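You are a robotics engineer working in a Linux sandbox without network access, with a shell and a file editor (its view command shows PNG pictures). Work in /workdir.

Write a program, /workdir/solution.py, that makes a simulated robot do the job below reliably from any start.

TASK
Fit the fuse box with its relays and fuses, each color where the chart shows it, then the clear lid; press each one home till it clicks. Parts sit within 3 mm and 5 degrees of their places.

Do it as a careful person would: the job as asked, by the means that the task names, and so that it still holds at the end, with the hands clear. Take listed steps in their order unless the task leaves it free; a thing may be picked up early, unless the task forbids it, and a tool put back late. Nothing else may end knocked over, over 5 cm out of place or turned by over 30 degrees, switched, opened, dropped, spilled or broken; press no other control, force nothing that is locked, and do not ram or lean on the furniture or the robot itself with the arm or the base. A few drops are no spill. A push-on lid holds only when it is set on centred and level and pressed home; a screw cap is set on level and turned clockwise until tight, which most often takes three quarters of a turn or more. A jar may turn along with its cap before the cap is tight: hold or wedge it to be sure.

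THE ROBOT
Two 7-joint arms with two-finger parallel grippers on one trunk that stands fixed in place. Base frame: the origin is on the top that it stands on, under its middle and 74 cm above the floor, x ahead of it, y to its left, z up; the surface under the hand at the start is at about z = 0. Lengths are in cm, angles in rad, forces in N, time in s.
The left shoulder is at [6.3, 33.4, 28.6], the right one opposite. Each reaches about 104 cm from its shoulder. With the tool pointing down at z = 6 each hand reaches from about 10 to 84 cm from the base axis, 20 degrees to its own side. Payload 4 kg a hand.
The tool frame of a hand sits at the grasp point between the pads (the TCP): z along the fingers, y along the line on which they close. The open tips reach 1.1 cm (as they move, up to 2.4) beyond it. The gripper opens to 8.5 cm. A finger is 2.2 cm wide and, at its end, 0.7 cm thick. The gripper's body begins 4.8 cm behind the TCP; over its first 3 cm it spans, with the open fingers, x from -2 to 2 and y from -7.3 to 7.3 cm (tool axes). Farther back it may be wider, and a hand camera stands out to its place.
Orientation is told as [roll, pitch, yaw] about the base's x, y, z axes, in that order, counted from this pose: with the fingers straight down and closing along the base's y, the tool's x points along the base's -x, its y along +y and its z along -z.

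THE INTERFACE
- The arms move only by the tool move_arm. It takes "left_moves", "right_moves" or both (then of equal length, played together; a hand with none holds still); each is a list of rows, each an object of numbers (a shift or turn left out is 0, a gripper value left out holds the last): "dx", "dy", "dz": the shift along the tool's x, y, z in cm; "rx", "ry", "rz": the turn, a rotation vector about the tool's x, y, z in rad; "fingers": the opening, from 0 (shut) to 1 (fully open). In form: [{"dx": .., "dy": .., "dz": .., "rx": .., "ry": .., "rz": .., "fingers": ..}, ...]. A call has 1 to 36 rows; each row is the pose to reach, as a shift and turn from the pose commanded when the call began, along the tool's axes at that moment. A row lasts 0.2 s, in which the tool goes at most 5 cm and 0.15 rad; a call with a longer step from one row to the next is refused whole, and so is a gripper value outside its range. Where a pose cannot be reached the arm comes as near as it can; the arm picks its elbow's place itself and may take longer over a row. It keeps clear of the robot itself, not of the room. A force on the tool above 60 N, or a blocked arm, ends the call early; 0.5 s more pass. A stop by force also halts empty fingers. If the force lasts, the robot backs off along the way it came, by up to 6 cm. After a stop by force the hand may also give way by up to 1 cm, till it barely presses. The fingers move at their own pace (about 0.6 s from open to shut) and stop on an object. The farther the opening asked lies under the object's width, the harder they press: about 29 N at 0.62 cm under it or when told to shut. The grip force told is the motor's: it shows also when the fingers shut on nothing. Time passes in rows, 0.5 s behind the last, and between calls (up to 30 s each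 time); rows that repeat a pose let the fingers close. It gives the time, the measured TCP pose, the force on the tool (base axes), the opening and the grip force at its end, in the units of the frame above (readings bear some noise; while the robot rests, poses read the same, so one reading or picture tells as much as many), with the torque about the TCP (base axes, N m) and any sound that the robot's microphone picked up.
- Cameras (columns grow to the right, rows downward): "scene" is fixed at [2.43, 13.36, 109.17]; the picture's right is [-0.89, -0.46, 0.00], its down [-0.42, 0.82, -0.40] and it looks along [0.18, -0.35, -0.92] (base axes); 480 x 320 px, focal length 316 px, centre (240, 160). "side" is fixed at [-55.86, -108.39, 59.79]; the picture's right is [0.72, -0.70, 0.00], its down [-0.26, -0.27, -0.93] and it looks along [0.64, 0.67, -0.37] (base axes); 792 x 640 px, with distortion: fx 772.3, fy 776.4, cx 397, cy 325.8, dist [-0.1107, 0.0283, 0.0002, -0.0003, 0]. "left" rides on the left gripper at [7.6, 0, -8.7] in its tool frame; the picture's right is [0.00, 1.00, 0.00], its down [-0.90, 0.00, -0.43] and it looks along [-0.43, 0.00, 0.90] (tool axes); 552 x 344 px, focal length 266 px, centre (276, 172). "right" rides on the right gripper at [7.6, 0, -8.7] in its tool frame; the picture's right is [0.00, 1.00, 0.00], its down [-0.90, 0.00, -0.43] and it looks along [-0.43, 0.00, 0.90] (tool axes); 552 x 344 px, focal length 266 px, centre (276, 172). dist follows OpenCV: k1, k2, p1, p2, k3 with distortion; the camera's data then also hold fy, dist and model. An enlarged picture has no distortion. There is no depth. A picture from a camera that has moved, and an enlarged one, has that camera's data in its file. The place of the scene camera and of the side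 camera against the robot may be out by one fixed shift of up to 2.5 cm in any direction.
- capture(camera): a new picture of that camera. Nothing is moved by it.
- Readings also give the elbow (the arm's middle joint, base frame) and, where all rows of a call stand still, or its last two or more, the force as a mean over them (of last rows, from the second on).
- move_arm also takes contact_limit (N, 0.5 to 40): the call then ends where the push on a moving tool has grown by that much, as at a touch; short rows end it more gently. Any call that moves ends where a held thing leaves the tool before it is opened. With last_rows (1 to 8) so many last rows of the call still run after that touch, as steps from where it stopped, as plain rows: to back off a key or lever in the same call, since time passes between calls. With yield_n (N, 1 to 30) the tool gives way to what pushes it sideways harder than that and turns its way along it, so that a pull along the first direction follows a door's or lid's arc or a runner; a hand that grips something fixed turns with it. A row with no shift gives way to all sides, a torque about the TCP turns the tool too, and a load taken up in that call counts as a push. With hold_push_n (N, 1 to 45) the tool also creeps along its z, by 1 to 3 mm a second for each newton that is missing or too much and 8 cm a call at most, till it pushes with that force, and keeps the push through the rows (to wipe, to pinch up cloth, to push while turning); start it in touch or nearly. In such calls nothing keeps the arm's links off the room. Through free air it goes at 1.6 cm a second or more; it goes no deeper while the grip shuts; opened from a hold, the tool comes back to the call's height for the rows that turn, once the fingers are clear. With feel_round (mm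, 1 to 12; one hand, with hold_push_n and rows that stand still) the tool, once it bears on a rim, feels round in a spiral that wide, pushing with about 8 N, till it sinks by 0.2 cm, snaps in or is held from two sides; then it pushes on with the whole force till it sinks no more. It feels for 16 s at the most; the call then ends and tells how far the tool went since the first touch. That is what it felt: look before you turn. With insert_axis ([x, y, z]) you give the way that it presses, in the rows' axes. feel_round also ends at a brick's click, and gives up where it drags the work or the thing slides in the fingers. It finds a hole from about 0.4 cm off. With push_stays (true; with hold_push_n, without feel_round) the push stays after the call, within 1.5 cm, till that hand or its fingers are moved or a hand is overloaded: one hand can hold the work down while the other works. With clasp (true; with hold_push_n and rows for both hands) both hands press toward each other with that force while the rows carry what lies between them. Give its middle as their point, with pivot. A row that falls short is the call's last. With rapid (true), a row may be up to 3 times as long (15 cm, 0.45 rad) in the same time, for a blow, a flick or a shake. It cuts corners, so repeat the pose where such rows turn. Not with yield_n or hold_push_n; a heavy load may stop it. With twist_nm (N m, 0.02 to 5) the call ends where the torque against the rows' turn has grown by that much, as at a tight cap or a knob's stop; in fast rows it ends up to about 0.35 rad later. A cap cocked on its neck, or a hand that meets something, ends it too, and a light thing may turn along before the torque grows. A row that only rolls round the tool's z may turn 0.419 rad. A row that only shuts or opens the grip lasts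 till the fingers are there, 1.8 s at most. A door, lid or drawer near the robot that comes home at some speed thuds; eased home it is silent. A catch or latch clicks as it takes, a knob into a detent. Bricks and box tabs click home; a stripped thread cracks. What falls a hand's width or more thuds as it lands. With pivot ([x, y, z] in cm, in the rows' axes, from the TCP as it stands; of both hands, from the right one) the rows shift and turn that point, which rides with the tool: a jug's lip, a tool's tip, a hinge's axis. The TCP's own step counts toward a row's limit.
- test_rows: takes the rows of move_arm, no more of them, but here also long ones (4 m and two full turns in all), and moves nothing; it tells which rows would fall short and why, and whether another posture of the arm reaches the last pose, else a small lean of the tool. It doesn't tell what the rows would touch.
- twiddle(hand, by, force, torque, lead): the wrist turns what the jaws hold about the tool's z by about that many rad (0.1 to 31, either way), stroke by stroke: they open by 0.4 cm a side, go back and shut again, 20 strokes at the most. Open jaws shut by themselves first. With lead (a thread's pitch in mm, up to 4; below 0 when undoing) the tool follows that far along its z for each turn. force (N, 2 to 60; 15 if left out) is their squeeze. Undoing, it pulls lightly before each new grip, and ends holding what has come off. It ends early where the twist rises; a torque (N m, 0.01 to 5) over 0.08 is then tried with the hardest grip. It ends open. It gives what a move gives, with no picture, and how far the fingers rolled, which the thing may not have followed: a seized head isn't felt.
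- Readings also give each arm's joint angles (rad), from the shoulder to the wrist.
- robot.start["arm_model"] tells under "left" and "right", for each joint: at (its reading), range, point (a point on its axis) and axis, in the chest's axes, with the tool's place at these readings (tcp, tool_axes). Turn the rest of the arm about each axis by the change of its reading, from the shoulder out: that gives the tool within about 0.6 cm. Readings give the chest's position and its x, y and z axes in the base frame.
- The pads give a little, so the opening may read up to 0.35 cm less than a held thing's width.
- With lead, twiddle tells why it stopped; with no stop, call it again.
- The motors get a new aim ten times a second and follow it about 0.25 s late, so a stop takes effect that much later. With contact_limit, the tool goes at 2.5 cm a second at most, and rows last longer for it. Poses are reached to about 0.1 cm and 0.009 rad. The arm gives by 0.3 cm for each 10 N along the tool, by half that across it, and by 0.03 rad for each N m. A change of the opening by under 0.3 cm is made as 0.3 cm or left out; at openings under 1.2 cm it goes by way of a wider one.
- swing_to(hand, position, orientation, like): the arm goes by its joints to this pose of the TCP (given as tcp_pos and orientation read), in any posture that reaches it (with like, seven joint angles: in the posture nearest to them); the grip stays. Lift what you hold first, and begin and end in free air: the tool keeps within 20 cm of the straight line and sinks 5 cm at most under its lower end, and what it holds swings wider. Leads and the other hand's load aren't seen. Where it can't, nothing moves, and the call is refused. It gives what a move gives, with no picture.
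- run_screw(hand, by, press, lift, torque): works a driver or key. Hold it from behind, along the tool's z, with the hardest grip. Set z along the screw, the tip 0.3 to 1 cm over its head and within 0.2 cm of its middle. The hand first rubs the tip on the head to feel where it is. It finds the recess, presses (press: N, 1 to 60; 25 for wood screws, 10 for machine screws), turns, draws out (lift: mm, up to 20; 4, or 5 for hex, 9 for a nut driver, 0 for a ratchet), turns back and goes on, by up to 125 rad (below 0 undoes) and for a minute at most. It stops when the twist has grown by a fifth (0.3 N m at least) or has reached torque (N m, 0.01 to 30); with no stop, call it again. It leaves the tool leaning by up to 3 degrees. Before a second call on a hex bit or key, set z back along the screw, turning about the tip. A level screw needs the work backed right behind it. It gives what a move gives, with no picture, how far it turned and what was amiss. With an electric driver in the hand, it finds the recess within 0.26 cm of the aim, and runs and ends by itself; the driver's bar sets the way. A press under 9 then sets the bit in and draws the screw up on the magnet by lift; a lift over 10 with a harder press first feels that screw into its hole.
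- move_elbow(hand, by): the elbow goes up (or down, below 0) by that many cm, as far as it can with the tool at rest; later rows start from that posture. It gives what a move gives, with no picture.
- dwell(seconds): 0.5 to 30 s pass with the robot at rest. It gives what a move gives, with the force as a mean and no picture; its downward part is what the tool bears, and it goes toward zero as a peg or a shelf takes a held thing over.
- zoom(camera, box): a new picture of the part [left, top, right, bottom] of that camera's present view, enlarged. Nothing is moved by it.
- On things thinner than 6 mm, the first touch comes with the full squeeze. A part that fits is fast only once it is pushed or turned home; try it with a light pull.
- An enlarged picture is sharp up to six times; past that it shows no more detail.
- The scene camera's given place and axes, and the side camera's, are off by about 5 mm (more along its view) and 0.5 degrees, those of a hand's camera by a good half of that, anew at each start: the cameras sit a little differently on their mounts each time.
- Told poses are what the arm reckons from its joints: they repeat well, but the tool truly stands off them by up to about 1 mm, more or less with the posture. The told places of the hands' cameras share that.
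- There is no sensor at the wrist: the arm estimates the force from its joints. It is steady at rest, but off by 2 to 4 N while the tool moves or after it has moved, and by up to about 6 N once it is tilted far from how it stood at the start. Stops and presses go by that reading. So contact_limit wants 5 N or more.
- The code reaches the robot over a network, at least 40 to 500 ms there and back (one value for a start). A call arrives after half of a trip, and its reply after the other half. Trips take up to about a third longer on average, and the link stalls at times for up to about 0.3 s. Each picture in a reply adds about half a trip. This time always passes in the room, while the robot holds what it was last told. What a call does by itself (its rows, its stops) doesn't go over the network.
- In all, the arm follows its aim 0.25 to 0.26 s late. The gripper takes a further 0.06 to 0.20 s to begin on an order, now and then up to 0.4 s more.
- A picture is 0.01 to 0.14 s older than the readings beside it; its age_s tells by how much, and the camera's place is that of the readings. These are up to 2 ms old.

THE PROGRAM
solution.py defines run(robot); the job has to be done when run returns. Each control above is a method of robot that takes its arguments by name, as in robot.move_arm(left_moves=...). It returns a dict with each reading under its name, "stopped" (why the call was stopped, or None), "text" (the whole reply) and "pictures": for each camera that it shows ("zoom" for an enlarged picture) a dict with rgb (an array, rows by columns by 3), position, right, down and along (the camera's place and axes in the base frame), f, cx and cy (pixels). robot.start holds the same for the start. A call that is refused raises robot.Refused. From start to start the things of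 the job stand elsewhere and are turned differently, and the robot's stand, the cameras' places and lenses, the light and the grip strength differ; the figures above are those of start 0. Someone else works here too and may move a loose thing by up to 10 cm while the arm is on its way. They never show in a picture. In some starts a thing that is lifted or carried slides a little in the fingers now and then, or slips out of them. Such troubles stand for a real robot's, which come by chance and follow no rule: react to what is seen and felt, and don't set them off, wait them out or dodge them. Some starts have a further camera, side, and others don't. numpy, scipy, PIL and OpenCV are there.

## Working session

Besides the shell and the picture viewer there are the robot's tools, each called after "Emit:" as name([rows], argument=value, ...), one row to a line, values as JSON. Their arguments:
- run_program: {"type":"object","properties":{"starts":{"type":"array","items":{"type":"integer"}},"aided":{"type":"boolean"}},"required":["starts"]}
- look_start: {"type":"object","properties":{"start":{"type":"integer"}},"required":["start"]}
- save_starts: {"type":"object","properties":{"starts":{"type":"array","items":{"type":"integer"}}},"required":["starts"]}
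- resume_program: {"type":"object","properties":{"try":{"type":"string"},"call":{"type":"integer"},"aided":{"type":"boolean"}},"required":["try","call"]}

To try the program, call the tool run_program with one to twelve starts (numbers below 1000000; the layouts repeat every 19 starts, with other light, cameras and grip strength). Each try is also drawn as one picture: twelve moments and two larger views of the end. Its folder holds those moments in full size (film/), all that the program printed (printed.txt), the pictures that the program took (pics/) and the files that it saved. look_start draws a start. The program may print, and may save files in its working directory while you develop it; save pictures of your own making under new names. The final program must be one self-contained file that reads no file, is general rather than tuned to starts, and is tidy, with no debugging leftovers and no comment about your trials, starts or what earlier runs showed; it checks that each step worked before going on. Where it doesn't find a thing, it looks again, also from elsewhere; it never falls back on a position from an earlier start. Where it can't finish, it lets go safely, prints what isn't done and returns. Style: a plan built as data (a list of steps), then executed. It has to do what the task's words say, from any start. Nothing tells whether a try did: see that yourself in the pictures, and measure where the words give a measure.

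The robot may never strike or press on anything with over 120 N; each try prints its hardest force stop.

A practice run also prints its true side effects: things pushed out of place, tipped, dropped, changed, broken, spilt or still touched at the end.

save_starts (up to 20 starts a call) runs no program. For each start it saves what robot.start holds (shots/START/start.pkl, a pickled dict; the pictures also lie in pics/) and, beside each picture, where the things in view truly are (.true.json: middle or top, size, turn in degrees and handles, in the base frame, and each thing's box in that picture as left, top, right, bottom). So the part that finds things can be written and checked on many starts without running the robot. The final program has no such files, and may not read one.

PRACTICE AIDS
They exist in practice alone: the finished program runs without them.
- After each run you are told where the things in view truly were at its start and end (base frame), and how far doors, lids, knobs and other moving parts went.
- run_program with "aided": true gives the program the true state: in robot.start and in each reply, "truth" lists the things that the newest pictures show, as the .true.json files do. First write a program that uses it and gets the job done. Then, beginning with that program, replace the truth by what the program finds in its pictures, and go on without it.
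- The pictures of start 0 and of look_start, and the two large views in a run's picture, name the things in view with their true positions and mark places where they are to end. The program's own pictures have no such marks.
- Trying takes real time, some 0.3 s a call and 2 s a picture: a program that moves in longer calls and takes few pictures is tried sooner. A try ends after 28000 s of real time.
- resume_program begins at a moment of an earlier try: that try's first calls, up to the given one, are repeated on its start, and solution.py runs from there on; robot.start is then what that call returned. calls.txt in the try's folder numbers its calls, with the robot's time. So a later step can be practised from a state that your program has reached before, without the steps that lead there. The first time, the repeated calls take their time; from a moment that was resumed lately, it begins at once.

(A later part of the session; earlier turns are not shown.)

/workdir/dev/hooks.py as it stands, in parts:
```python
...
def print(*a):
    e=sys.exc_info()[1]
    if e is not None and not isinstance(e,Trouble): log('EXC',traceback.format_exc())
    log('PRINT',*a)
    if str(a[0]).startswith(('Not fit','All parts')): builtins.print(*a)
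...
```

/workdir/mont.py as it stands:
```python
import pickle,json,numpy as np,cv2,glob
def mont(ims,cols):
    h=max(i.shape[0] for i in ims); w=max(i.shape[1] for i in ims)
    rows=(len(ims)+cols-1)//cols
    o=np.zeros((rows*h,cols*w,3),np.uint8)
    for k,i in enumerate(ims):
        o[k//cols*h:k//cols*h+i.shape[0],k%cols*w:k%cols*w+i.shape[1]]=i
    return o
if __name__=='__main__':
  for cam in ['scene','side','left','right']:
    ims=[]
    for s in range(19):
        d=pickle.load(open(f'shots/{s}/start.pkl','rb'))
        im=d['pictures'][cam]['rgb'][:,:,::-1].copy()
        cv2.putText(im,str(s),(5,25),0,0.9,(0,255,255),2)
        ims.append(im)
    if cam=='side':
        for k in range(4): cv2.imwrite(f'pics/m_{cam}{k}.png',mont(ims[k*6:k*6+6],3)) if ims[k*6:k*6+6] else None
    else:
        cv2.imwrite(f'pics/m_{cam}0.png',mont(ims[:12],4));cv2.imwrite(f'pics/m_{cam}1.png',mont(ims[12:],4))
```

```bash
cd /workdir; ls runs/022_start5 | grep -v pkl; ls runs/022_start5/film runs/022_start5/pics | tail -20; cat ld.py; cat t40.py; cat mk
```

```text
calls.txt
film
film.png
log.txt
pics
printed.txt
solution.py
987_zoom.json
987_zoom.png
988_zoom.json
988_zoom.png
989_zoom.json
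989_zoom.png
990_zoom.json
990_zoom.png
992_left.json
992_left.png
993_zoom.json
993_zoom.png
995_left.json
995_left.png
996_zoom.json
996_zoom.png
998_left.json
998_left.png
999_zoom.json
999_zoom.png
import pickle,time,json,glob,os,sys
for f in sorted(glob.glob('/workdir/src/*.py')): exec(compile(open(f).read(),f,'exec'))
from mont import mont
np.set_printoptions(precision=3,suppress=True,linewidth=170)
def L(f): return list(pickle.load(open(f,'rb'))['pictures'].values())[0]
def xyz(T): return np.array([*T[:2,3],np.degrees(heading(T))]).round(1)
def truth(s,name): return [t for t in json.load(open(f'/workdir/shots/{s}/pics/000_scene.true.json'))['things'] if name in t['name']]
def PK(f):
    d=pickle.load(open(f,'rb')); p=Picture(d['shot'],d['fix'],d['bench'])
    p.hidden=np.unpackbits(d['hidden'])[:p.shape[0]*p.shape[1]].reshape(p.shape)>0
    return p,d
def show(ims,cols,out='pics/a.png',sc=1):
    o=mont([np.ascontiguousarray(i[:,:,::-1]) for i in ims],cols)
    cv2.imwrite('/workdir/'+out,cv2.resize(o,None,fx=sc,fy=sc,interpolation=cv2.INTER_AREA if sc<1 else cv2.INTER_CUBIC))
def draw(im,p,frame,half,col=(0,255,255)):
    c=p.project(carry(frame,corners(half)))
    for a in range(8):
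        for b in (1,2,4):
            if not a&b: cv2.line(im,tuple(np.rint(np.clip(c[a],-999,1999)*16).astype(int)),tuple(np.rint(np.clip(c[a|b],-999,1999)*16).astype(int)),col,1,cv2.LINE_AA,4)
from t16 import *
from collections import defaultdict
G=defaultdict(list)
for f in sorted(sum([glob.glob(f'{g}/free*.pkl') for g in sys.argv[1:]],[])): G[f[:f.rindex("_")]].append(f)
ims=[]
for k,fs in G.items():
    P=[PK(f) for f in fs]; d=P[0][1]; pics=[p for p,_ in P]
    for p in pics: p.mark_deck(d['box'])
    t=time.time(); fr,fit=measure_freely(pics,d['colour'],d['point'],d.get('taken',[(d['box']@shift(z=2),(10.6,7.6,2))]),np.random.default_rng(0)); t=time.time()-t
    kind=KIND_OF[d['colour']]; tr=d.get('true'); c=carry(fr,(0,0,-kind.pins/2))
    print(k[5:],d['colour'],f'fit {fit:.2f} {t:.1f}s',c-tr['centre'] if tr else c,'tilt',round(np.degrees(np.arccos(fr[2,2].clip(-1,1)))),tr and tr['tilt'],'lean',round(np.degrees(np.arccos(min(1,np.abs(fr[2,:3]).max())))),[face_colour(p,d['colour'],fr) for p in pics])
    for p in pics:
        im=p.rgb.copy(); draw(im,p,fr,kind.half,(0,255,0)); u=p.project(fr[:3,3]).astype(int); r=int(3.3*p.scale(fr[:3,3]))
        cr=cv2.resize(np.pad(im,((r,r),(r,r),(0,0)))[max(0,u[1]):max(0,u[1])+2*r,max(0,u[0]):max(0,u[0])+2*r],(170,170)); cv2.putText(cr,k[-9:],(2,12),0,.45,(255,255,0),1); ims.append(cr)
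show(ims,9)
#!/bin/bash
cd /workdir; python3 - "$@" <<'P'
import sys,glob
parts=[open(f).read().strip('\n') for f in sorted(glob.glob('src/*.py'))+sys.argv[1:]]
open('solution.py','w').write('\n\n\n'.join(parts)+'\n')
P
python3 -c "import ast;ast.parse(open('/workdir/solution.py').read())"
```

```bash
cd /workdir; ls runs/022_start5/film; python3 - <<'P'
import cv2,glob,numpy as np
from mont import mont
ims=[]
for s in (5,6,15):
    fs=sorted(glob.glob(f'runs/022_start{s}/film/*'))
    print(fs[-3:], cv2.imread(fs[-1]).shape)
P
df -h /workdir | tail -1; du -sh runs
```

```text
00_0s.png
01_117s.png
02_473s.png
03_816s.png
04_1175s.png
05_1893s.png
06_2154s.png
07_2577s.png
08_2802s.png
09_2993s.png
10_3746s.png
11_3979s.png
['runs/022_start5/film/09_2993s.png', 'runs/022_start5/film/10_3746s.png', 'runs/022_start5/film/11_3979s.png'] (400, 640, 3)
['runs/022_start6/film/09_4615s.png', 'runs/022_start6/film/10_5186s.png', 'runs/022_start6/film/11_5687s.png'] (400, 640, 3)
['runs/022_start15/film/09_4145s.png', 'runs/022_start15/film/10_4622s.png', 'runs/022_start15/film/11_4969s.png'] (400, 640, 3)
/dev/vda        252G  5.0G   77G   7% /
3.5G	runs
```

View /workdir/runs/022_start15/film.png

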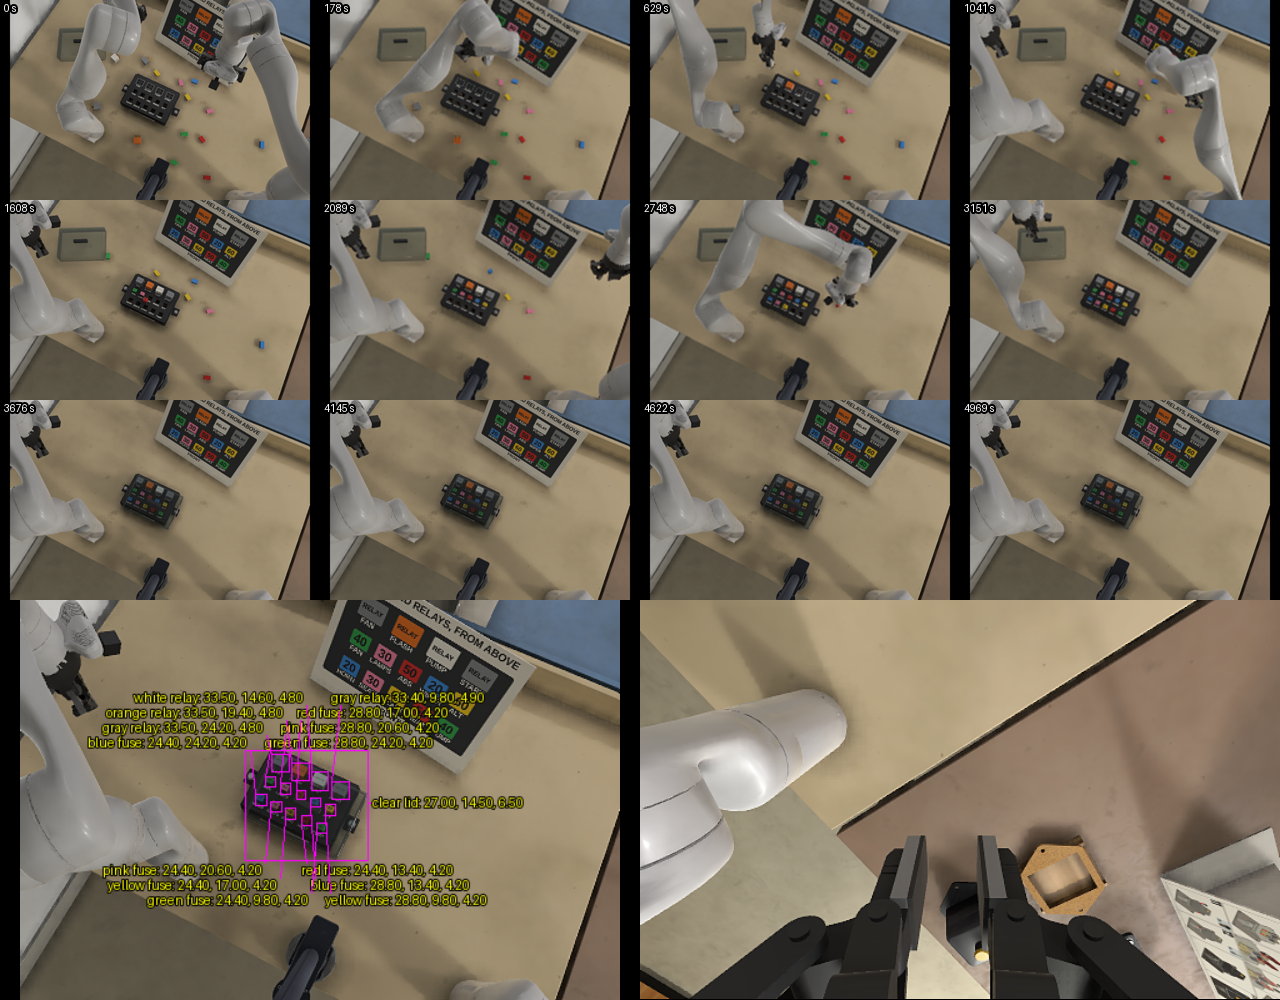

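```bash
cd /workdir; for d in runs/01[5-9]_* runs/02*; do [ -f $d/log.txt ] && { n=$(grep -c "slipped" $d/log.txt); echo "$d moves=$(grep -c MOVE $d/log.txt) slips=$n :" $(awk '/MOVE/{m++; w=$5" "$6} /slipped/{printf "#%d(%s) ", m, w}' $d/log.txt); }; done
```

```text
runs/015_start1 moves=63 slips=0 :
runs/015_start4 moves=35 slips=0 :
runs/016_start4 moves=0 slips=0 :
runs/017_start4 moves=0 slips=0 :
runs/018_start0 moves=1 slips=0 :
runs/018_start13 moves=1 slips=0 :
runs/018_start3 moves=0 slips=0 :
runs/018_start9 moves=0 slips=0 :
runs/019_start19 moves=9 slips=0 :
runs/019_start22 moves=13 slips=0 :
runs/020_start19 moves=44 slips=0 :
runs/020_start22 moves=43 slips=0 :
runs/020_start25 moves=48 slips=0 :
runs/020_start28 moves=40 slips=0 :
runs/020_start32 moves=39 slips=0 :
runs/020_start35 moves=41 slips=0 :
runs/021_start2 moves=0 slips=0 :
runs/021_start5 moves=0 slips=0 :
runs/021_start6 moves=0 slips=0 :
runs/021_start7 moves=0 slips=0 :
runs/022_start15 moves=72 slips=0 :
runs/022_start2 moves=273 slips=0 :
runs/022_start5 moves=70 slips=0 :
runs/022_start6 moves=79 slips=0 :
runs/022_start7 moves=69 slips=0 :
runs/022_start8 moves=116 slips=0 :
```

```bash
cd /workdir; for s in 2 7 8; do echo "=== $s"; grep -E "DROP|PRINT" runs/022_start$s/log.txt | cut -c1-150 | grep -v "forced drop" | awk '{k=$0; sub(/^\[[^]]*\] /,"",k); if(k==p){c++} else {if(c)print "    x"c+1; c=0; print}; p=k}' | head -60; done
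```

```text
=== 2
[83 149s 150r] PRINT fit socket 1: the right hand did not get there: stopped in row 6 (right hand): the held thing left the tool; the commanded pose i
[164 312s 318r] DROP gray relay [21.17 21.12 17.18] -> [([-19.2, 4.4, 1.2], 90), ([-11.1, 12.7, 1.2], 90)]
[229 438s 460r] PRINT fit socket 1: the gray relay did not go into its socket
[267 531s 552r] PRINT fit socket 2: the right hand did not get there: it fell short
    x5
[401 823s 850r] DROP orange relay [21.86 22.77 14.09] -> [([-1.3, 1.7, 5.5], 90)]
[477 978s 1036r] PRINT fit socket 2: the orange relay did not go into its socket
[543 1138s 1205r] PRINT fit socket 3: the right hand did not get there: stopped (right hand): the held thing left the tool; the commanded pose is now 
[618 1277s 1357r] DROP white relay [26.52 17.   12.67] -> [([-0.1, 10.4, 1.2], 90)]
[651 1321s 1413r] PRINT fit socket 3: the left hand did not get there: stopped in row 7 (left hand): the held thing left the tool; the commanded pose 
[678 1350s 1461r] PRINT fit socket 3: the white relay is not as it was
    x2
[694 1382s 1509r] PRINT fit socket 3: the white relay is not to be made out
[734 1433s 1570r] PRINT fit socket 3: the white relay is not where it was
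    x2
[817 1583s 1750r] DROP gray relay [21.09  8.49 12.69] -> [([8.4, 2.2, 5.8], 0), ([-7.3, 4.5, 4.9], 2)]
[910 1760s 1957r] PRINT fit socket 5: the fingers did not close on the green fuse
[913 1768s 1964r] PRINT fit socket 5: the green fuse is not where it was
[1012 1981s 2196r] DROP pink fuse [20.09 17.36 11.38] -> [([18.9, 12.8, 0.7], 90), ([-0.6, 1.1, 5.5], 0)]
[1105 2169s 2393r] PRINT fit socket 7: the right hand did not get there: stopped (right hand): the held thing left the tool; the commanded pose is now
    x2
[1286 2514s 2779r] DROP blue fuse [16.12 13.   11.32] -> [([37.7, 2.7, 0.7], 90), ([4.0, -2.8, 5.5], 0)]
[1401 2735s 3047r] DROP yellow fuse [17.67  8.32 12.88] -> [([8.8, -1.3, 5.5], 0), ([24.0, 7.3, 0.7], 90)]
[1476 2858s 3204r] PRINT fit socket 10: the left hand did not get there: stopped in row 16 (left hand): the held thing left the tool; the commanded po
[1653 3363s 4014r] PRINT fit socket 10: the moves lead nowhere
    x7
[2765 6226s 8027r] PRINT fit socket 13: the right hand did not get there: stopped in row 5 (right hand): the held thing left the tool; the commanded p
[2766 6227s 8028r] PRINT fit socket 13: the right hand did not get there: stopped in row 2 (right hand): the held thing left the tool; the commanded p
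[2859 6402s 8241r] DROP green fuse [16.59  8.93 11.3 ] -> [([8.1, -2.4, 5.5], 0), ([-7.3, -0.1, 4.2], 1)]
[2933 6527s 8405r] PRINT fit socket 14: the green fuse did not click home
[2938 6536s 8414r] PRINT fit socket 14: the green fuse is not as it was
[3017 6677s 8588r] PRINT fit what is left: the pink fuse is not to be made out
[3242 7233s 9316r] PRINT fit what is left: the moves lead nowhere
    x3
[3662 8505s 11106r] PRINT fit what is left: the right hand did not get there: stopped in row 7 (right hand): the held thing left the tool; the command
[3838 8943s 11729r] PRINT fit what is left: the moves lead nowhere
    x4
[4401 10475s 13871r] PRINT fit what is left: the left hand did not get there: stopped in row 9 (left hand): the held thing left the tool; the commande
[4507 10770s 14339r] PRINT fit what is left: the left hand did not get there: stopped in row 13 (left hand): the held thing left the tool; the command
[4685 11293s 15114r] PRINT fit what is left: the moves lead nowhere
[4687 11300s 15122r] PRINT Not fitted: blue fuse, pink fuse, lid.
=== 7
[132 255s 269r] DROP gray relay [28.37 -2.27 14.22] -> [([-6.0, 4.4, 5.8], 0), ([-18.2, -20.8, 1.2], 90)]
[192 346s 382r] PRINT fit socket 1: the gray relay did not go into its socket
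[267 514s 578r] DROP orange relay [30.02 -5.63 14.14] -> [([-0.7, 1.6, 5.2], 90)]
[365 694s 799r] PRINT fit socket 3: the left hand did not get there: stopped (left hand): the held thing left the tool; the commanded pose is now the 
[404 740s 855r] DROP white relay [25.56 -8.71 17.14] -> [([1.3, -6.5, 5.8], 180)]
[542 1034s 1204r] DROP gray relay [ 30.42 -14.7   12.63] -> [([-7.3, 4.6, 4.8], 0), ([6.6, 6.6, 5.8], 0)]
[564 1056s 1233r] PRINT fit socket 4: the gray relay is not where it was
    x7
[752 1258s 1508r] DROP green fuse [27.36  0.08 12.84] -> [([43.9, -3.0, 0.7], 90), ([-8.1, 3.7, 8.1], 0)]
[789 1300s 1574r] PRINT fit socket 5: the green fuse is not as it was
[814 1359s 1636r] PRINT fit socket 5: the right hand did not get there: stopped in row 5 (right hand): the held thing left the tool; the commanded pos
[892 1503s 1798r] DROP pink fuse [26.   -4.02 12.82] -> [([-3.7, 2.5, 5.5], 0), ([37.8, 15.8, 0.7], 90)]
[933 1565s 1878r] PRINT fit socket 6: the fingers met something above the pink fuse
    x3
[1016 1735s 2069r] PRINT fit socket 6: the right hand did not get there: stopped (right hand): the held thing left the tool; the commanded pose is now
[1125 1949s 2307r] DROP red fuse [25.63 -8.15 12.81] -> [([0.1, 1.8, 5.5], 0), ([31.9, -9.1, 0.7], 90)]
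[1228 2145s 2535r] DROP blue fuse [ 23.12 -10.03  15.8 ] -> [([2.3, -0.8, 5.5], 0), ([38.2, -16.6, 0.7], 90)]
[1342 2354s 2807r] DROP yellow fuse [ 21.18 -16.36  15.78] -> [([22.6, 13.3, 0.7], 90), ([8.2, -2.6, 5.5], 0)]
[1405 2463s 2978r] PRINT fit socket 9: the yellow fuse did not go into its socket
[1470 2614s 3140r] DROP blue fuse [19.22 -0.32 15.85] -> [([3.5, -0.0, 4.2], 0), ([-4.4, -5.3, 4.9], 90)]
[1564 2776s 3347r] DROP pink fuse [19.03 -6.98 15.85] -> [([-1.1, -4.9, 5.5], 0), ([-3.7, -0.1, 4.2], 1)]
[1727 3099s 3757r] DROP red fuse [ 21.08 -11.64  15.82] -> [([-0.1, -0.0, 4.2], 1), ([3.5, -2.7, 5.5], 0)]
[1863 3366s 4209r] PRINT fit what is left: the gray relay is not where it was
    x12
[2120 3582s 4632r] PRINT Not fitted: gray relay, lid.
=== 8
[114 233s 250r] DROP gray relay [62.08  0.1  14.09] -> [([-39.2, -10.7, 1.2], 90), ([-12.5, 9.8, 1.2], 90)]
[154 279s 301r] PRINT fit socket 1: the fingers met something above the gray relay
    x2
[285 574s 597r] DROP orange relay [51.2   4.47 12.66] -> [([-3.2, -1.7, 5.2], 90)]
[361 718s 761r] PRINT fit socket 2: the orange relay did not go into its socket
    x2
[479 975s 1040r] DROP white relay [52.74  4.45 12.65] -> [([1.8, 3.5, 5.2], 90)]
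[609 1248s 1328r] DROP gray relay [44.26  1.3  17.11] -> [([7.7, 4.9, 5.8], 0), ([-7.1, 4.9, 4.8], 0)]
[662 1318s 1418r] PRINT fit socket 4: the gray relay is not as it was
[675 1354s 1457r] PRINT fit socket 4: the gray relay did not go into its socket
    x2
[799 1618s 1781r] PRINT fit socket 6: the fingers did not close on the pink fuse
[802 1626s 1788r] PRINT fit socket 6: the pink fuse is not where it was
[836 1714s 1873r] DROP pink fuse [56.46  6.06 15.86] -> [([22.8, 14.5, 0.7], 90), ([0.4, 1.6, 4.7], 90)]
[874 1769s 1945r] PRINT fit socket 6: the left hand met something on its way down
    x4
[938 1898s 2089r] PRINT fit socket 6: the fingers met something above the pink fuse
[957 1938s 2130r] PRINT fit socket 7: the left hand met something on its way down
    x2
[999 2027s 2231r] PRINT fit socket 7: the right hand met something on its way down
[1018 2062s 2272r] PRINT fit socket 7: the fingers met something above the pink fuse
    x4
[1098 2223s 2441r] PRINT fit socket 7: the right hand met something on its way down
[1118 2257s 2479r] PRINT fit socket 8: the fingers met something above the pink fuse
[1135 2286s 2517r] PRINT fit socket 8: the pink fuse is not as it was
[1158 2338s 2571r] PRINT fit socket 8: the left hand met something on its way down
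    x2
[1196 2408s 2651r] PRINT fit socket 8: the fingers met something above the pink fuse
[1215 2450s 2698r] PRINT fit socket 8: the left hand met something on its way down
    x3
[1276 2584s 2852r] PRINT fit socket 9: the right hand met something on its way down
[1295 2620s 2898r] PRINT fit socket 9: the fingers met something above the pink fuse
    x4
[1373 2783s 3086r] PRINT fit socket 9: the right hand met something on its way down
[1393 2819s 3124r] PRINT fit socket 9: the fingers met something above the pink fuse
[1410 2848s 3162r] PRINT fit socket 9: the red fuse is not as it was
[1427 2877s 3202r] PRINT fit socket 10: the pink fuse is not as it was
[1449 2931s 3253r] PRINT fit socket 10: the left hand met something on its way down
    x6
[1563 3185s 3561r] PRINT fit socket 10: the fingers met something above the red fuse
[1586 3234s 3619r] PRINT fit socket 11: the right hand met something on its way down
[1605 3268s 3661r] PRINT fit socket 11: the fingers met something above the red fuse
    x3
[1662 3380s 3801r] PRINT fit socket 11: the right hand met something on its way down
[1682 3421s 3860r] PRINT fit socket 11: the fingers met something above the red fuse
[1700 3455s 3913r] PRINT fit socket 11: the pink fuse is not as it was
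[1722 3504s 3981r] PRINT fit socket 11: the left hand met something on its way down
[1741 3539s 4033r] PRINT fit socket 12: the left hand met something on its way down
    x5
[1836 3739s 4344r] PRINT fit socket 12: the fingers met something above the red fuse
[1859 3786s 4412r] PRINT fit socket 12: the right hand met something on its way down
[1878 3822s 4463r] PRINT fit socket 12: the fingers met something above the red fuse
[1897 3864s 4533r] PRINT fit socket 13: the right hand met something on its way down
    x3
[1955 3988s 4717r] PRINT fit socket 13: the fingers met something above the red fuse
[1974 4029s 4782r] PRINT fit socket 13: the fingers met something above the pink fuse
    x2
[2017 4118s 4916r] PRINT fit socket 13: the left hand met something on its way down
    x2
[2055 4203s 5029r] PRINT fit socket 14: the left hand met something on its way down
```

```bash
cd /workdir; awk -F'[][ ]' '$2>=1440 && $2<=1660' runs/022_start2/log.txt | cut -c1-200 | head -70
```

```text
[1444 2792s 3127r]   lower 5 h=0.52 calls=1
[1446 2795s 3130r] MOVE yellow fuse [33.    6.    1.45] left -> [18.9   9.74  4.25] up cost 1.9 slant 0.00 w 1.7
[1450 2799s 3137r]   measure yellow fit=0.87 certain=True | true yellow fuse d=[ 0.01 -0.05 -0.05] zz=1.000 xx=-1.000 tilt=0
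[1452 2806s 3143r]   lower 8 h=-0.02 calls=1
[1453 2807s 3144r]   grip 1.73
[1457 2816s 3156r]   box [ 0.01 -0.02] 0.04  | true yellow fuse d=[0.09 0.01 0.03] zz=1.000 xx=-1.000 tilt=0
[1459 2824s 3165r]   lower 6 h=0.82 calls=1
[1460 2828s 3170r]   heard snap
[1460 2828s 3170r]   push/feel 20 went [-0.03  0.01  0.82] z 6.81 w 1.66 True [-0.3, 2.5, 2.9] : the force on the tool changed
[1462 2831s 3174r] STEP fit socket 10
[1465 2833s 3179r]   measure blue fit=0.81 certain=True | true blue fuse d=[ 0.02 -0.1   0.  ] zz=1.000 xx=1.000 tilt=90
[1465 2833s 3180r] MOVE blue fuse [ 21.62 -20.9    0.7 ] left -> [33.   9.   0.7] side cost 2.5 slant 0.00 w 1.7
[1469 2841s 3189r]   measure blue fit=0.88 certain=False | true blue fuse d=[-0.02 -0.05  0.  ] zz=1.000 xx=1.000 tilt=90
[1471 2848s 3193r]   lower 8 h=-0.04 calls=1
[1472 2849s 3194r]   grip 1.73
[1476 2858s 3204r]   stopped stopped in row 16 (left hand): the held thing left the tool; the commanded pose is now the measured one
[1476 2858s 3204r]   MISS left [ 0.01 -0.03 -0.02  0.   -0.    0.01] [32.97  8.98  4.06] [ 0.74  0.58  0.03  2.13 -0.04  0.42 -2.25] [0.6, 2.5, 0.0] []
[1476 2858s 3204r] PRINT fit socket 10: the left hand did not get there: stopped in row 16 (left hand): the held thing left the tool; the commanded pose is now the measured one
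[1481 2872s 3221r]   note blue new [('blue', 33.1, 8.9, 0.8)] gone [] moved []
[1499 2885s 3247r]   measure blue fit=0.78 certain=True | true blue fuse d=[ 0.11 -0.07  0.  ] zz=1.000 xx=1.000 tilt=90
[1499 2885s 3266r] MOVE blue fuse [33.11  8.93  0.7 ] right -> [36.  12.   0.7] side cost 2.7 slant 0.00 w 1.7
[1503 2911s 3286r]   measure blue fit=0.84 certain=False | true blue fuse d=[ 0.09 -0.12  0.  ] zz=1.000 xx=1.000 tilt=90
[1505 2917s 3291r]   lower 8 h=-0.01 calls=1
[1506 2918s 3293r]   grip 1.66
[1511 2929s 3308r]   lower 5 h=0.42 calls=1
[1513 2932s 3340r] MOVE blue fuse [36.  12.   0.7] right -> [36.  12.   0.7] side cost 2.2 slant 0.00 w 1.7
[1517 2957s 3365r]   measure blue fit=0.82 certain=False | true blue fuse d=[ 0.08 -0.11  0.  ] zz=1.000 xx=1.000 tilt=90
[1519 2964s 3371r]   lower 8 h=0.00 calls=1
[1520 2965s 3372r]   grip 1.66
[1525 2976s 3385r]   lower 5 h=0.44 calls=1
[1527 2978s 3414r] MOVE blue fuse [36.  12.   0.7] right -> [36.  12.   0.7] side cost 2.2 slant 0.00 w 1.7
[1531 3003s 3433r]   measure blue fit=0.83 certain=True | true blue fuse d=[ 0.09 -0.05  0.  ] zz=1.000 xx=1.000 tilt=90
[1533 3009s 3438r]   lower 8 h=-0.03 calls=1
[1534 3011s 3439r]   grip 1.66
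[1539 3021s 3452r]   lower 5 h=0.42 calls=1
[1541 3024s 3480r] MOVE blue fuse [36.  12.   0.7] right -> [36.  12.   0.7] side cost 2.2 slant 0.00 w 1.7
[1545 3050s 3502r]   measure blue fit=0.82 certain=True | true blue fuse d=[ 0.14 -0.06  0.  ] zz=1.000 xx=1.000 tilt=90
[1547 3057s 3507r]   lower 8 h=0.01 calls=1
[1548 3058s 3508r]   grip 1.66
[1553 3068s 3521r]   lower 5 h=0.38 calls=1
[1555 3071s 3553r] MOVE blue fuse [36.  12.   0.7] right -> [36.  12.   0.7] side cost 2.2 slant 0.00 w 1.7
[1559 3097s 3574r]   measure blue fit=0.82 certain=True | true blue fuse d=[ 0.06 -0.07  0.  ] zz=1.000 xx=1.000 tilt=90
[1561 3103s 3579r]   lower 8 h=0.03 calls=1
[1562 3104s 3581r]   grip 1.66
[1567 3115s 3596r]   lower 5 h=0.37 calls=1
[1569 3118s 3617r] MOVE blue fuse [36.  12.   0.7] right -> [36.  12.   0.7] side cost 2.2 slant 0.00 w 1.7
[1573 3136s 3634r]   measure blue fit=0.82 certain=False | true blue fuse d=[ 0.14 -0.1   0.  ] zz=1.000 xx=1.000 tilt=90
[1575 3143s 3637r]   lower 8 h=0.00 calls=1
[1576 3144s 3638r]   grip 1.73
[1581 3155s 3652r]   lower 5 h=0.39 calls=1
[1583 3157s 3673r] MOVE blue fuse [36.  12.   0.7] right -> [36.  12.   0.7] side cost 2.2 slant 0.00 w 1.7
[1587 3177s 3689r]   measure blue fit=0.80 certain=True | true blue fuse d=[ 0.14 -0.1   0.  ] zz=1.000 xx=1.000 tilt=90
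[1589 3183s 3694r]   lower 8 h=0.01 calls=1
[1590 3185s 3696r]   grip 1.73
[1595 3195s 3709r]   lower 5 h=0.38 calls=1
[1597 3198s 3733r] MOVE blue fuse [36.  12.   0.7] right -> [36.  12.   0.7] side cost 2.2 slant 0.00 w 1.7
[1601 3220s 3758r]   measure blue fit=0.82 certain=True | true blue fuse d=[ 0.11 -0.06  0.  ] zz=1.000 xx=1.000 tilt=90
[1603 3226s 3765r]   lower 8 h=0.03 calls=1
[1604 3227s 3767r]   grip 1.66
[1609 3237s 3781r]   lower 5 h=0.39 calls=1
[1611 3240s 3811r] MOVE blue fuse [36.  12.   0.7] right -> [36.  12.   0.7] side cost 2.2 slant 0.00 w 1.7
[1615 3264s 3835r]   measure blue fit=0.79 certain=False | true blue fuse d=[ 0.14 -0.06  0.  ] zz=1.000 xx=1.000 tilt=90
[1617 3271s 3843r]   lower 8 h=-0.02 calls=1
[1618 3272s 3845r]   grip 1.66
[1623 3282s 3863r]   lower 5 h=0.64 calls=1
[1625 3285s 3883r] MOVE blue fuse [36.  12.   0.7] right -> [36.  12.   0.7] side cost 2.2 slant 0.00 w 1.7
[1629 3303s 3906r]   measure blue fit=0.82 certain=False | true blue fuse d=[ 0.15 -0.09  0.  ] zz=1.000 xx=1.000 tilt=90
[1631 3309s 3914r]   lower 8 h=-0.01 calls=1
[1632 3311s 3917r]   grip 1.66
[1637 3321s 3936r]   lower 5 h=0.42 calls=1
```

```bash
cd /workdir; awk -F'[][ ]' '$2>=229 && $2<=345' runs/022_start2/log.txt | cut -c1-260 | head -50; echo; awk -F'[][ ]' '$2>=2940 && $2<=3060' runs/022_start2/log.txt | cut -c1-200 | head -50
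```

```text
[229 438s 460r]   lower 6 h=0.81 calls=1
[229 438s 460r] PRINT fit socket 1: the gray relay did not go into its socket
[234 453s 476r]   lower 5 h=0.40 calls=1
[239 457s 481r]   measure gray fit=0.82 certain=True | true gray relay d=[ 0.1  -0.02  0.  ] zz=1.000 xx=1.000 tilt=0
[239 457s 481r] MOVE gray relay [ 36.2  -12.02   2.33] right -> [23.6  24.14  5.3 ] up cost 2.3 slant 0.00 w 2.4
[243 461s 485r]   measure gray fit=0.82 certain=True | true gray relay d=[ 0.03 -0.03  0.  ] zz=1.000 xx=1.000 tilt=0
[245 468s 490r]   lower 8 h=-0.05 calls=1
[246 469s 491r]   grip 2.4
[250 478s 505r]   box [0.02 0.  ] 0.05  | true gray relay d=[-0.02 -0.09  0.05] zz=1.000 xx=1.000 tilt=0
[252 487s 512r]   lower 6 h=0.97 calls=1
[253 496s 523r]   heard snap
[253 496s 523r]   push/feel 24 went [0.06 0.17 0.8 ] z 7.24 w 2.4 True [-0.3, -1.4, 3.6] : it sank and bears again, or i
[254 500s 526r]   push/feel 22 went [ 0. -0.  0.] z 7.24 w 2.4 True [0.1, -1.7, 4.0] ): the force on the tool change
[256 503s 528r] STEP fit socket 2
[261 517s 541r]   measure orange fit=0.63 certain=True | true orange relay d=[ 0.12 -0.05  0.  ] zz=1.000 xx=1.000 tilt=90
[261 517s 542r] MOVE orange relay [ 7.17 49.66  1.2 ] right -> [18.   -9.    2.33] up cost 5.4 slant 0.87 w 3.0
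[263 523s 545r]   refused swing_to swing_to was refused: it found no way there; nothing moved
[264 525s 547r]   refused swing_to swing_to was refused: it found no way there; nothing moved
[265 526s 548r]   refused swing_to swing_to was refused: it found no way there; nothing moved
[266 528s 550r]   MISS right [ 0.15  0.62 -0.63 -0.01  0.01  0.  ] [12.72 44.46 10.45] [ 1.16  1.11 -0.12  1.05 -1.    0.81  1.77] [-1.1, -3.1, 3.0] ["right hand out of reach, approached as far as the arm can: row 6 (row 6: the arm would meet the robot's body;
[267 531s 552r] PRINT fit socket 2: the right hand did not get there: it fell short
[267 531s 553r] MOVE orange relay [ 7.17 49.66  1.2 ] right -> [18.   -9.    2.33] up cost 6.7 slant 0.87 w 3.0
[268 533s 554r]   refused swing_to swing_to was refused: it found no way there; nothing moved
[269 534s 555r]   refused swing_to swing_to was refused: it found no way there; nothing moved
[270 538s 559r]   MISS right [-0.1   0.6  -0.62 -0.01  0.    0.01] [12.81 44.33 10.25] [ 1.02  1.15 -0.45  1.04 -0.62  0.68  1.59] [-2.6, -0.6, 2.7] ["right hand out of reach, approached as far as the arm can: row 15 (row 15: the arm would meet the robot's bod
[271 540s 561r] PRINT fit socket 2: the right hand did not get there: it fell short
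[274 544s 565r]   measure orange fit=0.76 certain=True | true orange relay d=[ 0.08 -0.05  0.  ] zz=1.000 xx=1.000 tilt=90
[285 559s 583r]   FREE orange fit=0.98 [ 7.1  49.7   1.07] [0. 1. 0.] | true orange relay d=[ 0.05 -0.01 -0.13] zz=1.000 xx=1.000 tilt=90
[285 559s 584r] MOVE orange relay [ 7.1  49.7   1.07] right -> [18.   -9.    2.33] up cost 8.0 slant 0.87 w 3.0
[289 573s 594r]   refused swing_to swing_to was refused: it found no way there; nothing moved
[290 575s 596r]   refused swing_to swing_to was refused: it found no way there; nothing moved
[291 576s 597r]   refused swing_to swing_to was refused: it found no way there; nothing moved
[292 579s 599r]   MISS right [-0.54  0.45 -1.02 -0.01 -0.01 -0.01] [13.04 43.84 15.05] [ 0.87  1.2  -0.9   1.03  0.07  0.68  1.14] [-0.6, -2.2, 2.9] ["right hand out of reach, approached as far as the arm can: row 9 (row 9: the arm would meet the robot's body;
[294 584s 603r] PRINT fit socket 2: the right hand did not get there: it fell short
[297 588s 608r]   measure orange fit=0.67 certain=True | true orange relay d=[ 0.03 -0.01  0.  ] zz=1.000 xx=1.000 tilt=90
[307 598s 621r]   FREE orange fit=0.96 [ 7.06 49.77  1.2 ] [0. 1. 0.] | true orange relay d=[0.01 0.06 0.  ] zz=1.000 xx=1.000 tilt=90
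[307 598s 622r] MOVE orange relay [ 7.06 49.77  1.2 ] right -> [ 36.   -12.     2.33] up cost 8.7 slant 0.72 w 3.0
[311 615s 634r]   refused swing_to swing_to was refused: it found no way there; nothing moved
[312 618s 637r]   refused swing_to swing_to was refused: it found no way there; nothing moved
[313 620s 639r]   refused swing_to swing_to was refused: it found no way there; nothing moved
[314 622s 640r]   refused swing_to swing_to was refused: it found no way there; nothing moved
[315 624s 642r]   MISS right [ 0.61 -0.7  -1.31  0.01  0.01 -0.03] [12.69 44.61 11.45] [ 1.25  1.08 -0.03  0.93 -0.78  0.89 -1.63] [-1.7, -0.8, 3.4] ["right hand out of reach, approached as far as the arm can: row 6 (row 6: the arm would meet the robot's body;
[317 634s 650r] PRINT fit socket 2: the right hand did not get there: it fell short
[320 638s 655r]   measure orange fit=0.68 certain=True | true orange relay d=[ 0.02 -0.02  0.  ] zz=1.000 xx=1.000 tilt=90
[330 648s 670r]   FREE orange fit=0.96 [ 7.08 49.73  1.2 ] [0. 1. 0.] | true orange relay d=[0.03 0.02 0.  ] zz=1.000 xx=1.000 tilt=90
[330 648s 671r] MOVE orange relay [ 7.08 49.73  1.2 ] right -> [ 36.   -12.     2.33] up cost 9.6 slant 0.97 w 3.0
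[334 663s 685r]   refused swing_to swing_to was refused: it found no way there; nothing moved
[335 666s 688r]   refused swing_to swing_to was refused: it found no way there; nothing moved
[336 668s 689r]   refused swing_to swing_to was refused: it found no way there; nothing moved
[337 671s 693r]   MISS right [-0.14  0.32 -0.68 -0.   -0.    0.01] [12.95 43.75  9.48] [ 1.29  1.13  0.26  1.12 -1.48  1.03  2.03] [-1.7, 0.5, 4.3] ["right hand out of reach, approached as far as the arm can: row 9 (row 9: the arm would meet the robot's body; 

[2941 6542s 8422r]   measure green fit=0.67 certain=False | true green fuse d=[ 0.05 -0.06  0.  ] zz=1.000 xx=1.000 tilt=90
[2950 6553s 8437r]   FREE green fit=0.87 [14.07  9.84  4.7 ] [0. 1. 0.] | true green fuse d=[ 0.07 -0.06  0.  ] zz=1.000 xx=1.000 tilt=90
[2950 6553s 8438r] MOVE green fuse [14.07  9.84  4.7 ] right -> [33.  15.   0.7] side cost 2.2 slant 0.50 w 1.7
[2954 6559s 8444r]   measure green fit=0.61 certain=False | true green fuse d=[ 0.12 -0.07  0.  ] zz=1.000 xx=1.000 tilt=90
[2956 6565s 8450r]   lower 8 h=-0.04 calls=1
[2957 6566s 8451r]   grip 1.73
[2962 6578s 8468r]   lower 5 h=0.60 calls=1
[2964 6581s 8472r] MOVE green fuse [33.  15.   0.7] right -> [33.    0.    1.45] up cost 3.8 slant 0.78 w 1.7
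[2968 6586s 8478r]   measure green fit=0.79 certain=False | true green fuse d=[ 0.02 -0.02  0.  ] zz=1.000 xx=1.000 tilt=90
[2970 6592s 8484r]   lower 8 h=-0.01 calls=1
[2971 6593s 8485r]   grip 1.66
[2977 6616s 8514r]   lower 5 h=0.48 calls=1
[2979 6618s 8516r] MOVE green fuse [33.    0.    1.45] right -> [14.5   9.74  4.25] up cost 2.4 slant 0.00 w 1.7
[2983 6626s 8525r]   measure green fit=0.79 certain=True | true green fuse d=[ 0.08 -0.03 -0.05] zz=1.000 xx=1.000 tilt=0
[2985 6632s 8529r]   lower 8 h=0.01 calls=1
[2986 6633s 8531r]   grip 1.66
[2990 6637s 8539r]   box [-0.01  0.01] -0.05  | true green fuse d=[-0.02 -0.01  0.06] zz=1.000 xx=1.000 tilt=0
[2992 6644s 8546r]   lower 6 h=0.80 calls=1
[2993 6649s 8552r]   heard snap
[2993 6649s 8552r]   push/feel 20 went [ 0.04 -0.02  0.78] z 6.86 w 1.66 True [-0.2, -2.0, 1.2] ): the force on the tool change
[2995 6652s 8555r] STEP check the fitted parts
[2998 6654s 8558r]   COLOUR gray -> None
[2998 6654s 8558r]   COLOUR pink -> None
[3001 6656s 8562r]   COLOUR pink -> None
[3004 6661s 8567r]   COLOUR pink -> None
[3004 6661s 8567r] STEP fit what is left
[3007 6663s 8570r]   measure pink fit=0.35 certain=False | true pink fuse d=[-0.56  0.09  0.65] zz=-0.017 xx=-0.000 tilt=1
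[3007 6663s 8570r]   COLOUR pink -> None
[3017 6677s 8588r]   FREE pink fit=0.61 [14.35 20.51  4.28] [ 0.   -0.1  -0.99] | true pink fuse d=[-0.05 -0.09  0.08] zz=-0.993 xx=-1.000 tilt=1
[3017 6677s 8588r]   COLOUR pink -> None
[3017 6677s 8588r]   COLOUR pink -> None
[3017 6677s 8588r]   COLOUR pink -> None
[3017 6677s 8588r] PRINT fit what is left: the pink fuse is not to be made out
[3020 6682s 8595r]   measure white fit=0.78 certain=False | true white relay d=[ 1.08 -0.05  0.  ] zz=-1.000 xx=-1.000 tilt=90
[3020 6682s 8595r]   COLOUR white -> None
[3029 6693s 8611r]   FREE white fit=0.86 [ 18.38 -12.23   1.2 ] [0. 1. 0.] | true white relay d=[ 1.11 -0.04  0.  ] zz=-1.000 xx=-1.000 tilt=90
[3029 6693s 8611r]   COLOUR white -> None
[3029 6693s 8612r] MOVE white relay [ 18.38 -12.23   1.2 ] right -> [27.  -9.   1.2] side cost 3.8 slant 0.70 w 3.0
[3033 6705s 8623r]   measure white fit=0.75 certain=True | true white relay d=[ 1.08 -0.07  0.  ] zz=-1.000 xx=-1.000 tilt=90
[3033 6705s 8623r]   COLOUR white -> None
[3035 6712s 8628r]   lower 8 h=-0.02 calls=1
[3036 6713s 8629r]   grip 3.01
[3039 6716s 8634r]   note new [] gone [('orange', 16.0, -12.0, 1.4)] moved []
[3041 6726s 8646r]   lower 5 h=0.40 calls=1
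[3043 6729s 8650r] MOVE white relay [27.  -9.   1.2] right -> [27.   -9.    2.33] up cost 2.8 slant 0.87 w 3.0
[3047 6733s 8655r]   measure white fit=0.74 certain=True | true white relay d=[ 0.94 -0.56  0.  ] zz=-1.000 xx=-1.000 tilt=90
[3049 6740s 8661r]   lower 8 h=-0.02 calls=1
[3050 6741s 8662r]   grip 3.01
[3056 6763s 8689r]   lower 5 h=0.46 calls=1
[3058 6766s 8692r] MOVE white relay [27.   -9.    2.33] right -> [23.6  14.54  5.3 ] up cost 1.8 slant 0.00 w 3.0
```

```bash
cd /workdir; cat t25.py; cat t16.py; grep -n "^2 \|start 2\b" ov.txt | head; ls runs/022_start2/state*
```

```text
from t16 import *
import types
m=types.ModuleType('<run_path>'); m.__dict__.update(globals()); sys.modules['<run_path>']=m
def ST(run,n): return pickle.load(open(f'runs/{run}/state{n:04d}.pkl','rb'))[1]
if __name__=='__main__':
    job=ST('015_start1',762); rig=job.rig
    T,P,_=rig.arms['left'].forward(rig.joints('left')); print(rig.joints('left'),T[0,:3,3],P[0],rig.arms['left'].shoulder,rig.arms['right'].shoulder)
from ld import *
import re
class Fake:
    class Refused(Exception): pass
    def __init__(s,st): s.start=pickle.load(open(f'shots/{st}/start.pkl','rb'))
def true_frame(t):
    k=KIND_OF['black' if 'lid' in t['name'] else t['name'].split()[0]]
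    if k is LID: return planar(*t['centre'][:2],np.radians(t['yaw']),t['centre'][2]+2.05)
    return shift(*t['centre'])@turn('z',np.radians(t['yaw']))@turn('x',np.radians(t['tilt']))@shift(z=k.pins/2)
def world(st):
    tr={}
    for f in glob.glob(f'shots/{st}/pics/*.true.json'):
        for t in json.load(open(f))['things']: tr[t['name'],round(t['centre'][0]),round(t['centre'][1])]=t
    rig=Rig(Fake(st)); place=Workplace(rig); place.doubt=0
    ch=[t for t in tr.values() if 'chart' in t['name']][0]
    place.chart=planar(*ch['centre'][:2],np.radians(ch['yaw']))
    p=Picture(rig.readings['pictures']['scene'],np.eye(4))
    b,sc=find_box(p,shift(45,0),45)
    if (carry(np.linalg.inv(b),place.chart[:3,3]))[1]<0: b=b@turn('z',np.pi)
    place.box=b
    tmp=[Thing('black' if 'lid' in t['name'] else t['name'].split()[0],true_frame(t),True) for t in tr.values() if 'chart' not in t['name']]
    seen=sum([sightings(p,c,np.zeros(p.shape,bool),np.zeros(p.shape,bool)) for c in HUE_RANGES],[]); d=[]
    for t in tmp:
        c=[s for s in seen if s[0]==t.colour and np.linalg.norm(s[1][:2]-t.position[:2])<4 and t.kind is FUSE]
        if c and np.linalg.norm(t.position-place.box[:3,3])<35: d.append(t.position[:2]-c[0][1][:2])
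    place.box=shift(*np.median(d,0))@b
    place.fence_in(place.box,WORK_SPAN)
    things=[Thing('black' if 'lid' in t['name'] else t['name'].split()[0],true_frame(t),True) for t in tr.values() if 'chart' not in t['name']]
    return rig,place,things,sc
LEN=[]
COL=['gray', 'orange', 'white', 'gray', 'green', 'pink', 'red', 'blue', 'yellow', 'blue', 'pink', 'yellow', 'red', 'green']
if __name__=='__main__':
  for st in map(int,sys.argv[1:]):
    rig,place,things,sc=world(st); place.loose=things
    rig.readings=dict(rig.readings)
    for h in HANDS: rig.readings[h+'_joint angles']=place.rest[h]
    pl=Planner(place); t0=time.time(); out=[]
    for col,so in list(zip(COL,SOCKETS))+[('black',Socket(LID,0,0))]:
        c=[t for t in place.loose if t.colour==col]
        if not c: out.append(col+':missing'); continue
        t=c[0]; txt=''
        for n in range(4):
            m=pl.next_move(t,so)
            if m is None: txt+=f'!FAIL{t.position.round()}'; break
            if abs(np.linalg.inv(m.grasp.tool)@t.frame-m.grasp.held).max()>.01: txt+='s'
            txt+=m.hand[0].upper()+(str(int(m.cost)) if m.cost>6 else '')
            t1=time.time(); j0=rig.joints(m.hand)
            for nm,a,b,sp in (('a',j0,m.take,place.space(m.hand,m.grasp.opening)),('b',m.take,m.put,place.space(m.hand,m.grasp.width,(t.kind,m.grasp.held),t))):
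                r=place.route(m.hand,a,b,sp)
                if r is None: txt+='!'+nm; pickle.dump((st,m.hand,a,b,sp.rods,sp.blocks,sp.low_blocks,sp.tool_balls),open(f'dev/rf_{st}_{len(out)}_{n}{nm}.pkl','wb'))
                else: LEN.append((len(r),np.abs(np.diff(np.vstack([a,r]),axis=0)).max(1).sum(),time.time()-t1))
            for h in HANDS: rig.readings[h+'_joint angles']=place.rest[h]
            rig.readings[m.hand+'_joint angles']=m.put
            t.frame=m.goal
            if place.on_box(t.position):
                place.loose.remove(t); place.fitted[so]=t
                if (t.frame*place.box)[0,0]+(t.frame*place.box)[1,0]<0 and col!='black': txt+='f'
                break
        out.append(txt)
    print(st,xyz(place.box),round(sc,2),' '.join(out),round(time.time()-t0,1),np.mean(LEN,0),flush=True)
runs/022_start2/state0000.pkl
runs/022_start2/state0004.pkl
runs/022_start2/state0005.pkl
runs/022_start2/state0017.pkl
runs/022_start2/state0033.pkl
runs/022_start2/state0035.pkl
runs/022_start2/state0069.pkl
runs/022_start2/state0256.pkl
runs/022_start2/state0505.pkl
runs/022_start2/state0767.pkl
runs/022_start2/state0878.pkl
runs/022_start2/state0964.pkl
runs/022_start2/state1076.pkl
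runs/022_start2/state1236.pkl
runs/022_start2/state1350.pkl
runs/022_start2/state1462.pkl
runs/022_start2/state2660.pkl
runs/022_start2/state2716.pkl
runs/022_start2/state2750.pkl
runs/022_start2/state2819.pkl
runs/022_start2/state2995.pkl
runs/022_start2/state3004.pkl
runs/022_start2/state4685.pkl
```

```bash
cd /workdir; cat t35.py; python3 t35.py 'runs/022_start2/face30*.pkl'
```

```text
from t16 import *
ims=[]
for f in sorted(sum([glob.glob(g) for g in sys.argv[1:]],[])):
    p,d=PK(f); fr=d['frame']; col=d['colour']; im=p.rgb.copy(); draw(im,p,fr,KIND_OF[col].half,(0,255,0))
    tr=[t for t in d['truth'] or [] if np.linalg.norm(np.array(t['centre'][:2])-fr[:2,3])<2]
    half=np.array(KIND_OF[col].half); tops=carry(fr,corners(half)); face=grow(p.cover(tops[tops[:,2]>fr[2,3]]),-.15*p.scale(fr[:3,3]))&~p.hidden
    whole=p.cover(tops); ar=grow(whole,1.2*p.scale(fr[:3,3]))&~whole&p.wood&~p.hidden
    g=np.percentile(p.light[ar],75) if ar.any() else 0
    u=p.project(fr[:3,3]).astype(int); cr=np.pad(im,((150,150),(150,150),(0,0)))[u[1]:u[1]+300,u[0]:u[0]+300].copy()
    if cr.shape[:2]!=(300,300) or not face.any(): continue
    cv2.putText(cr,f"{f[14:16]}/{f[-8:-4]} T:{tr[0]['name'] if tr else '-'} ->{face_colour(p,col,fr)}",(2,16),0,.55,(255,255,0),2)
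    cv2.putText(cr,f"L{np.percentile(p.light[face],60)-g:.2f} t{np.median(p.tint[face],0).round(2)} b{p.bench[0].round(2)}",(2,292),0,.45,(0,255,255),1); ims.append(cr)
show(ims[:28],7,sc=.72)
```

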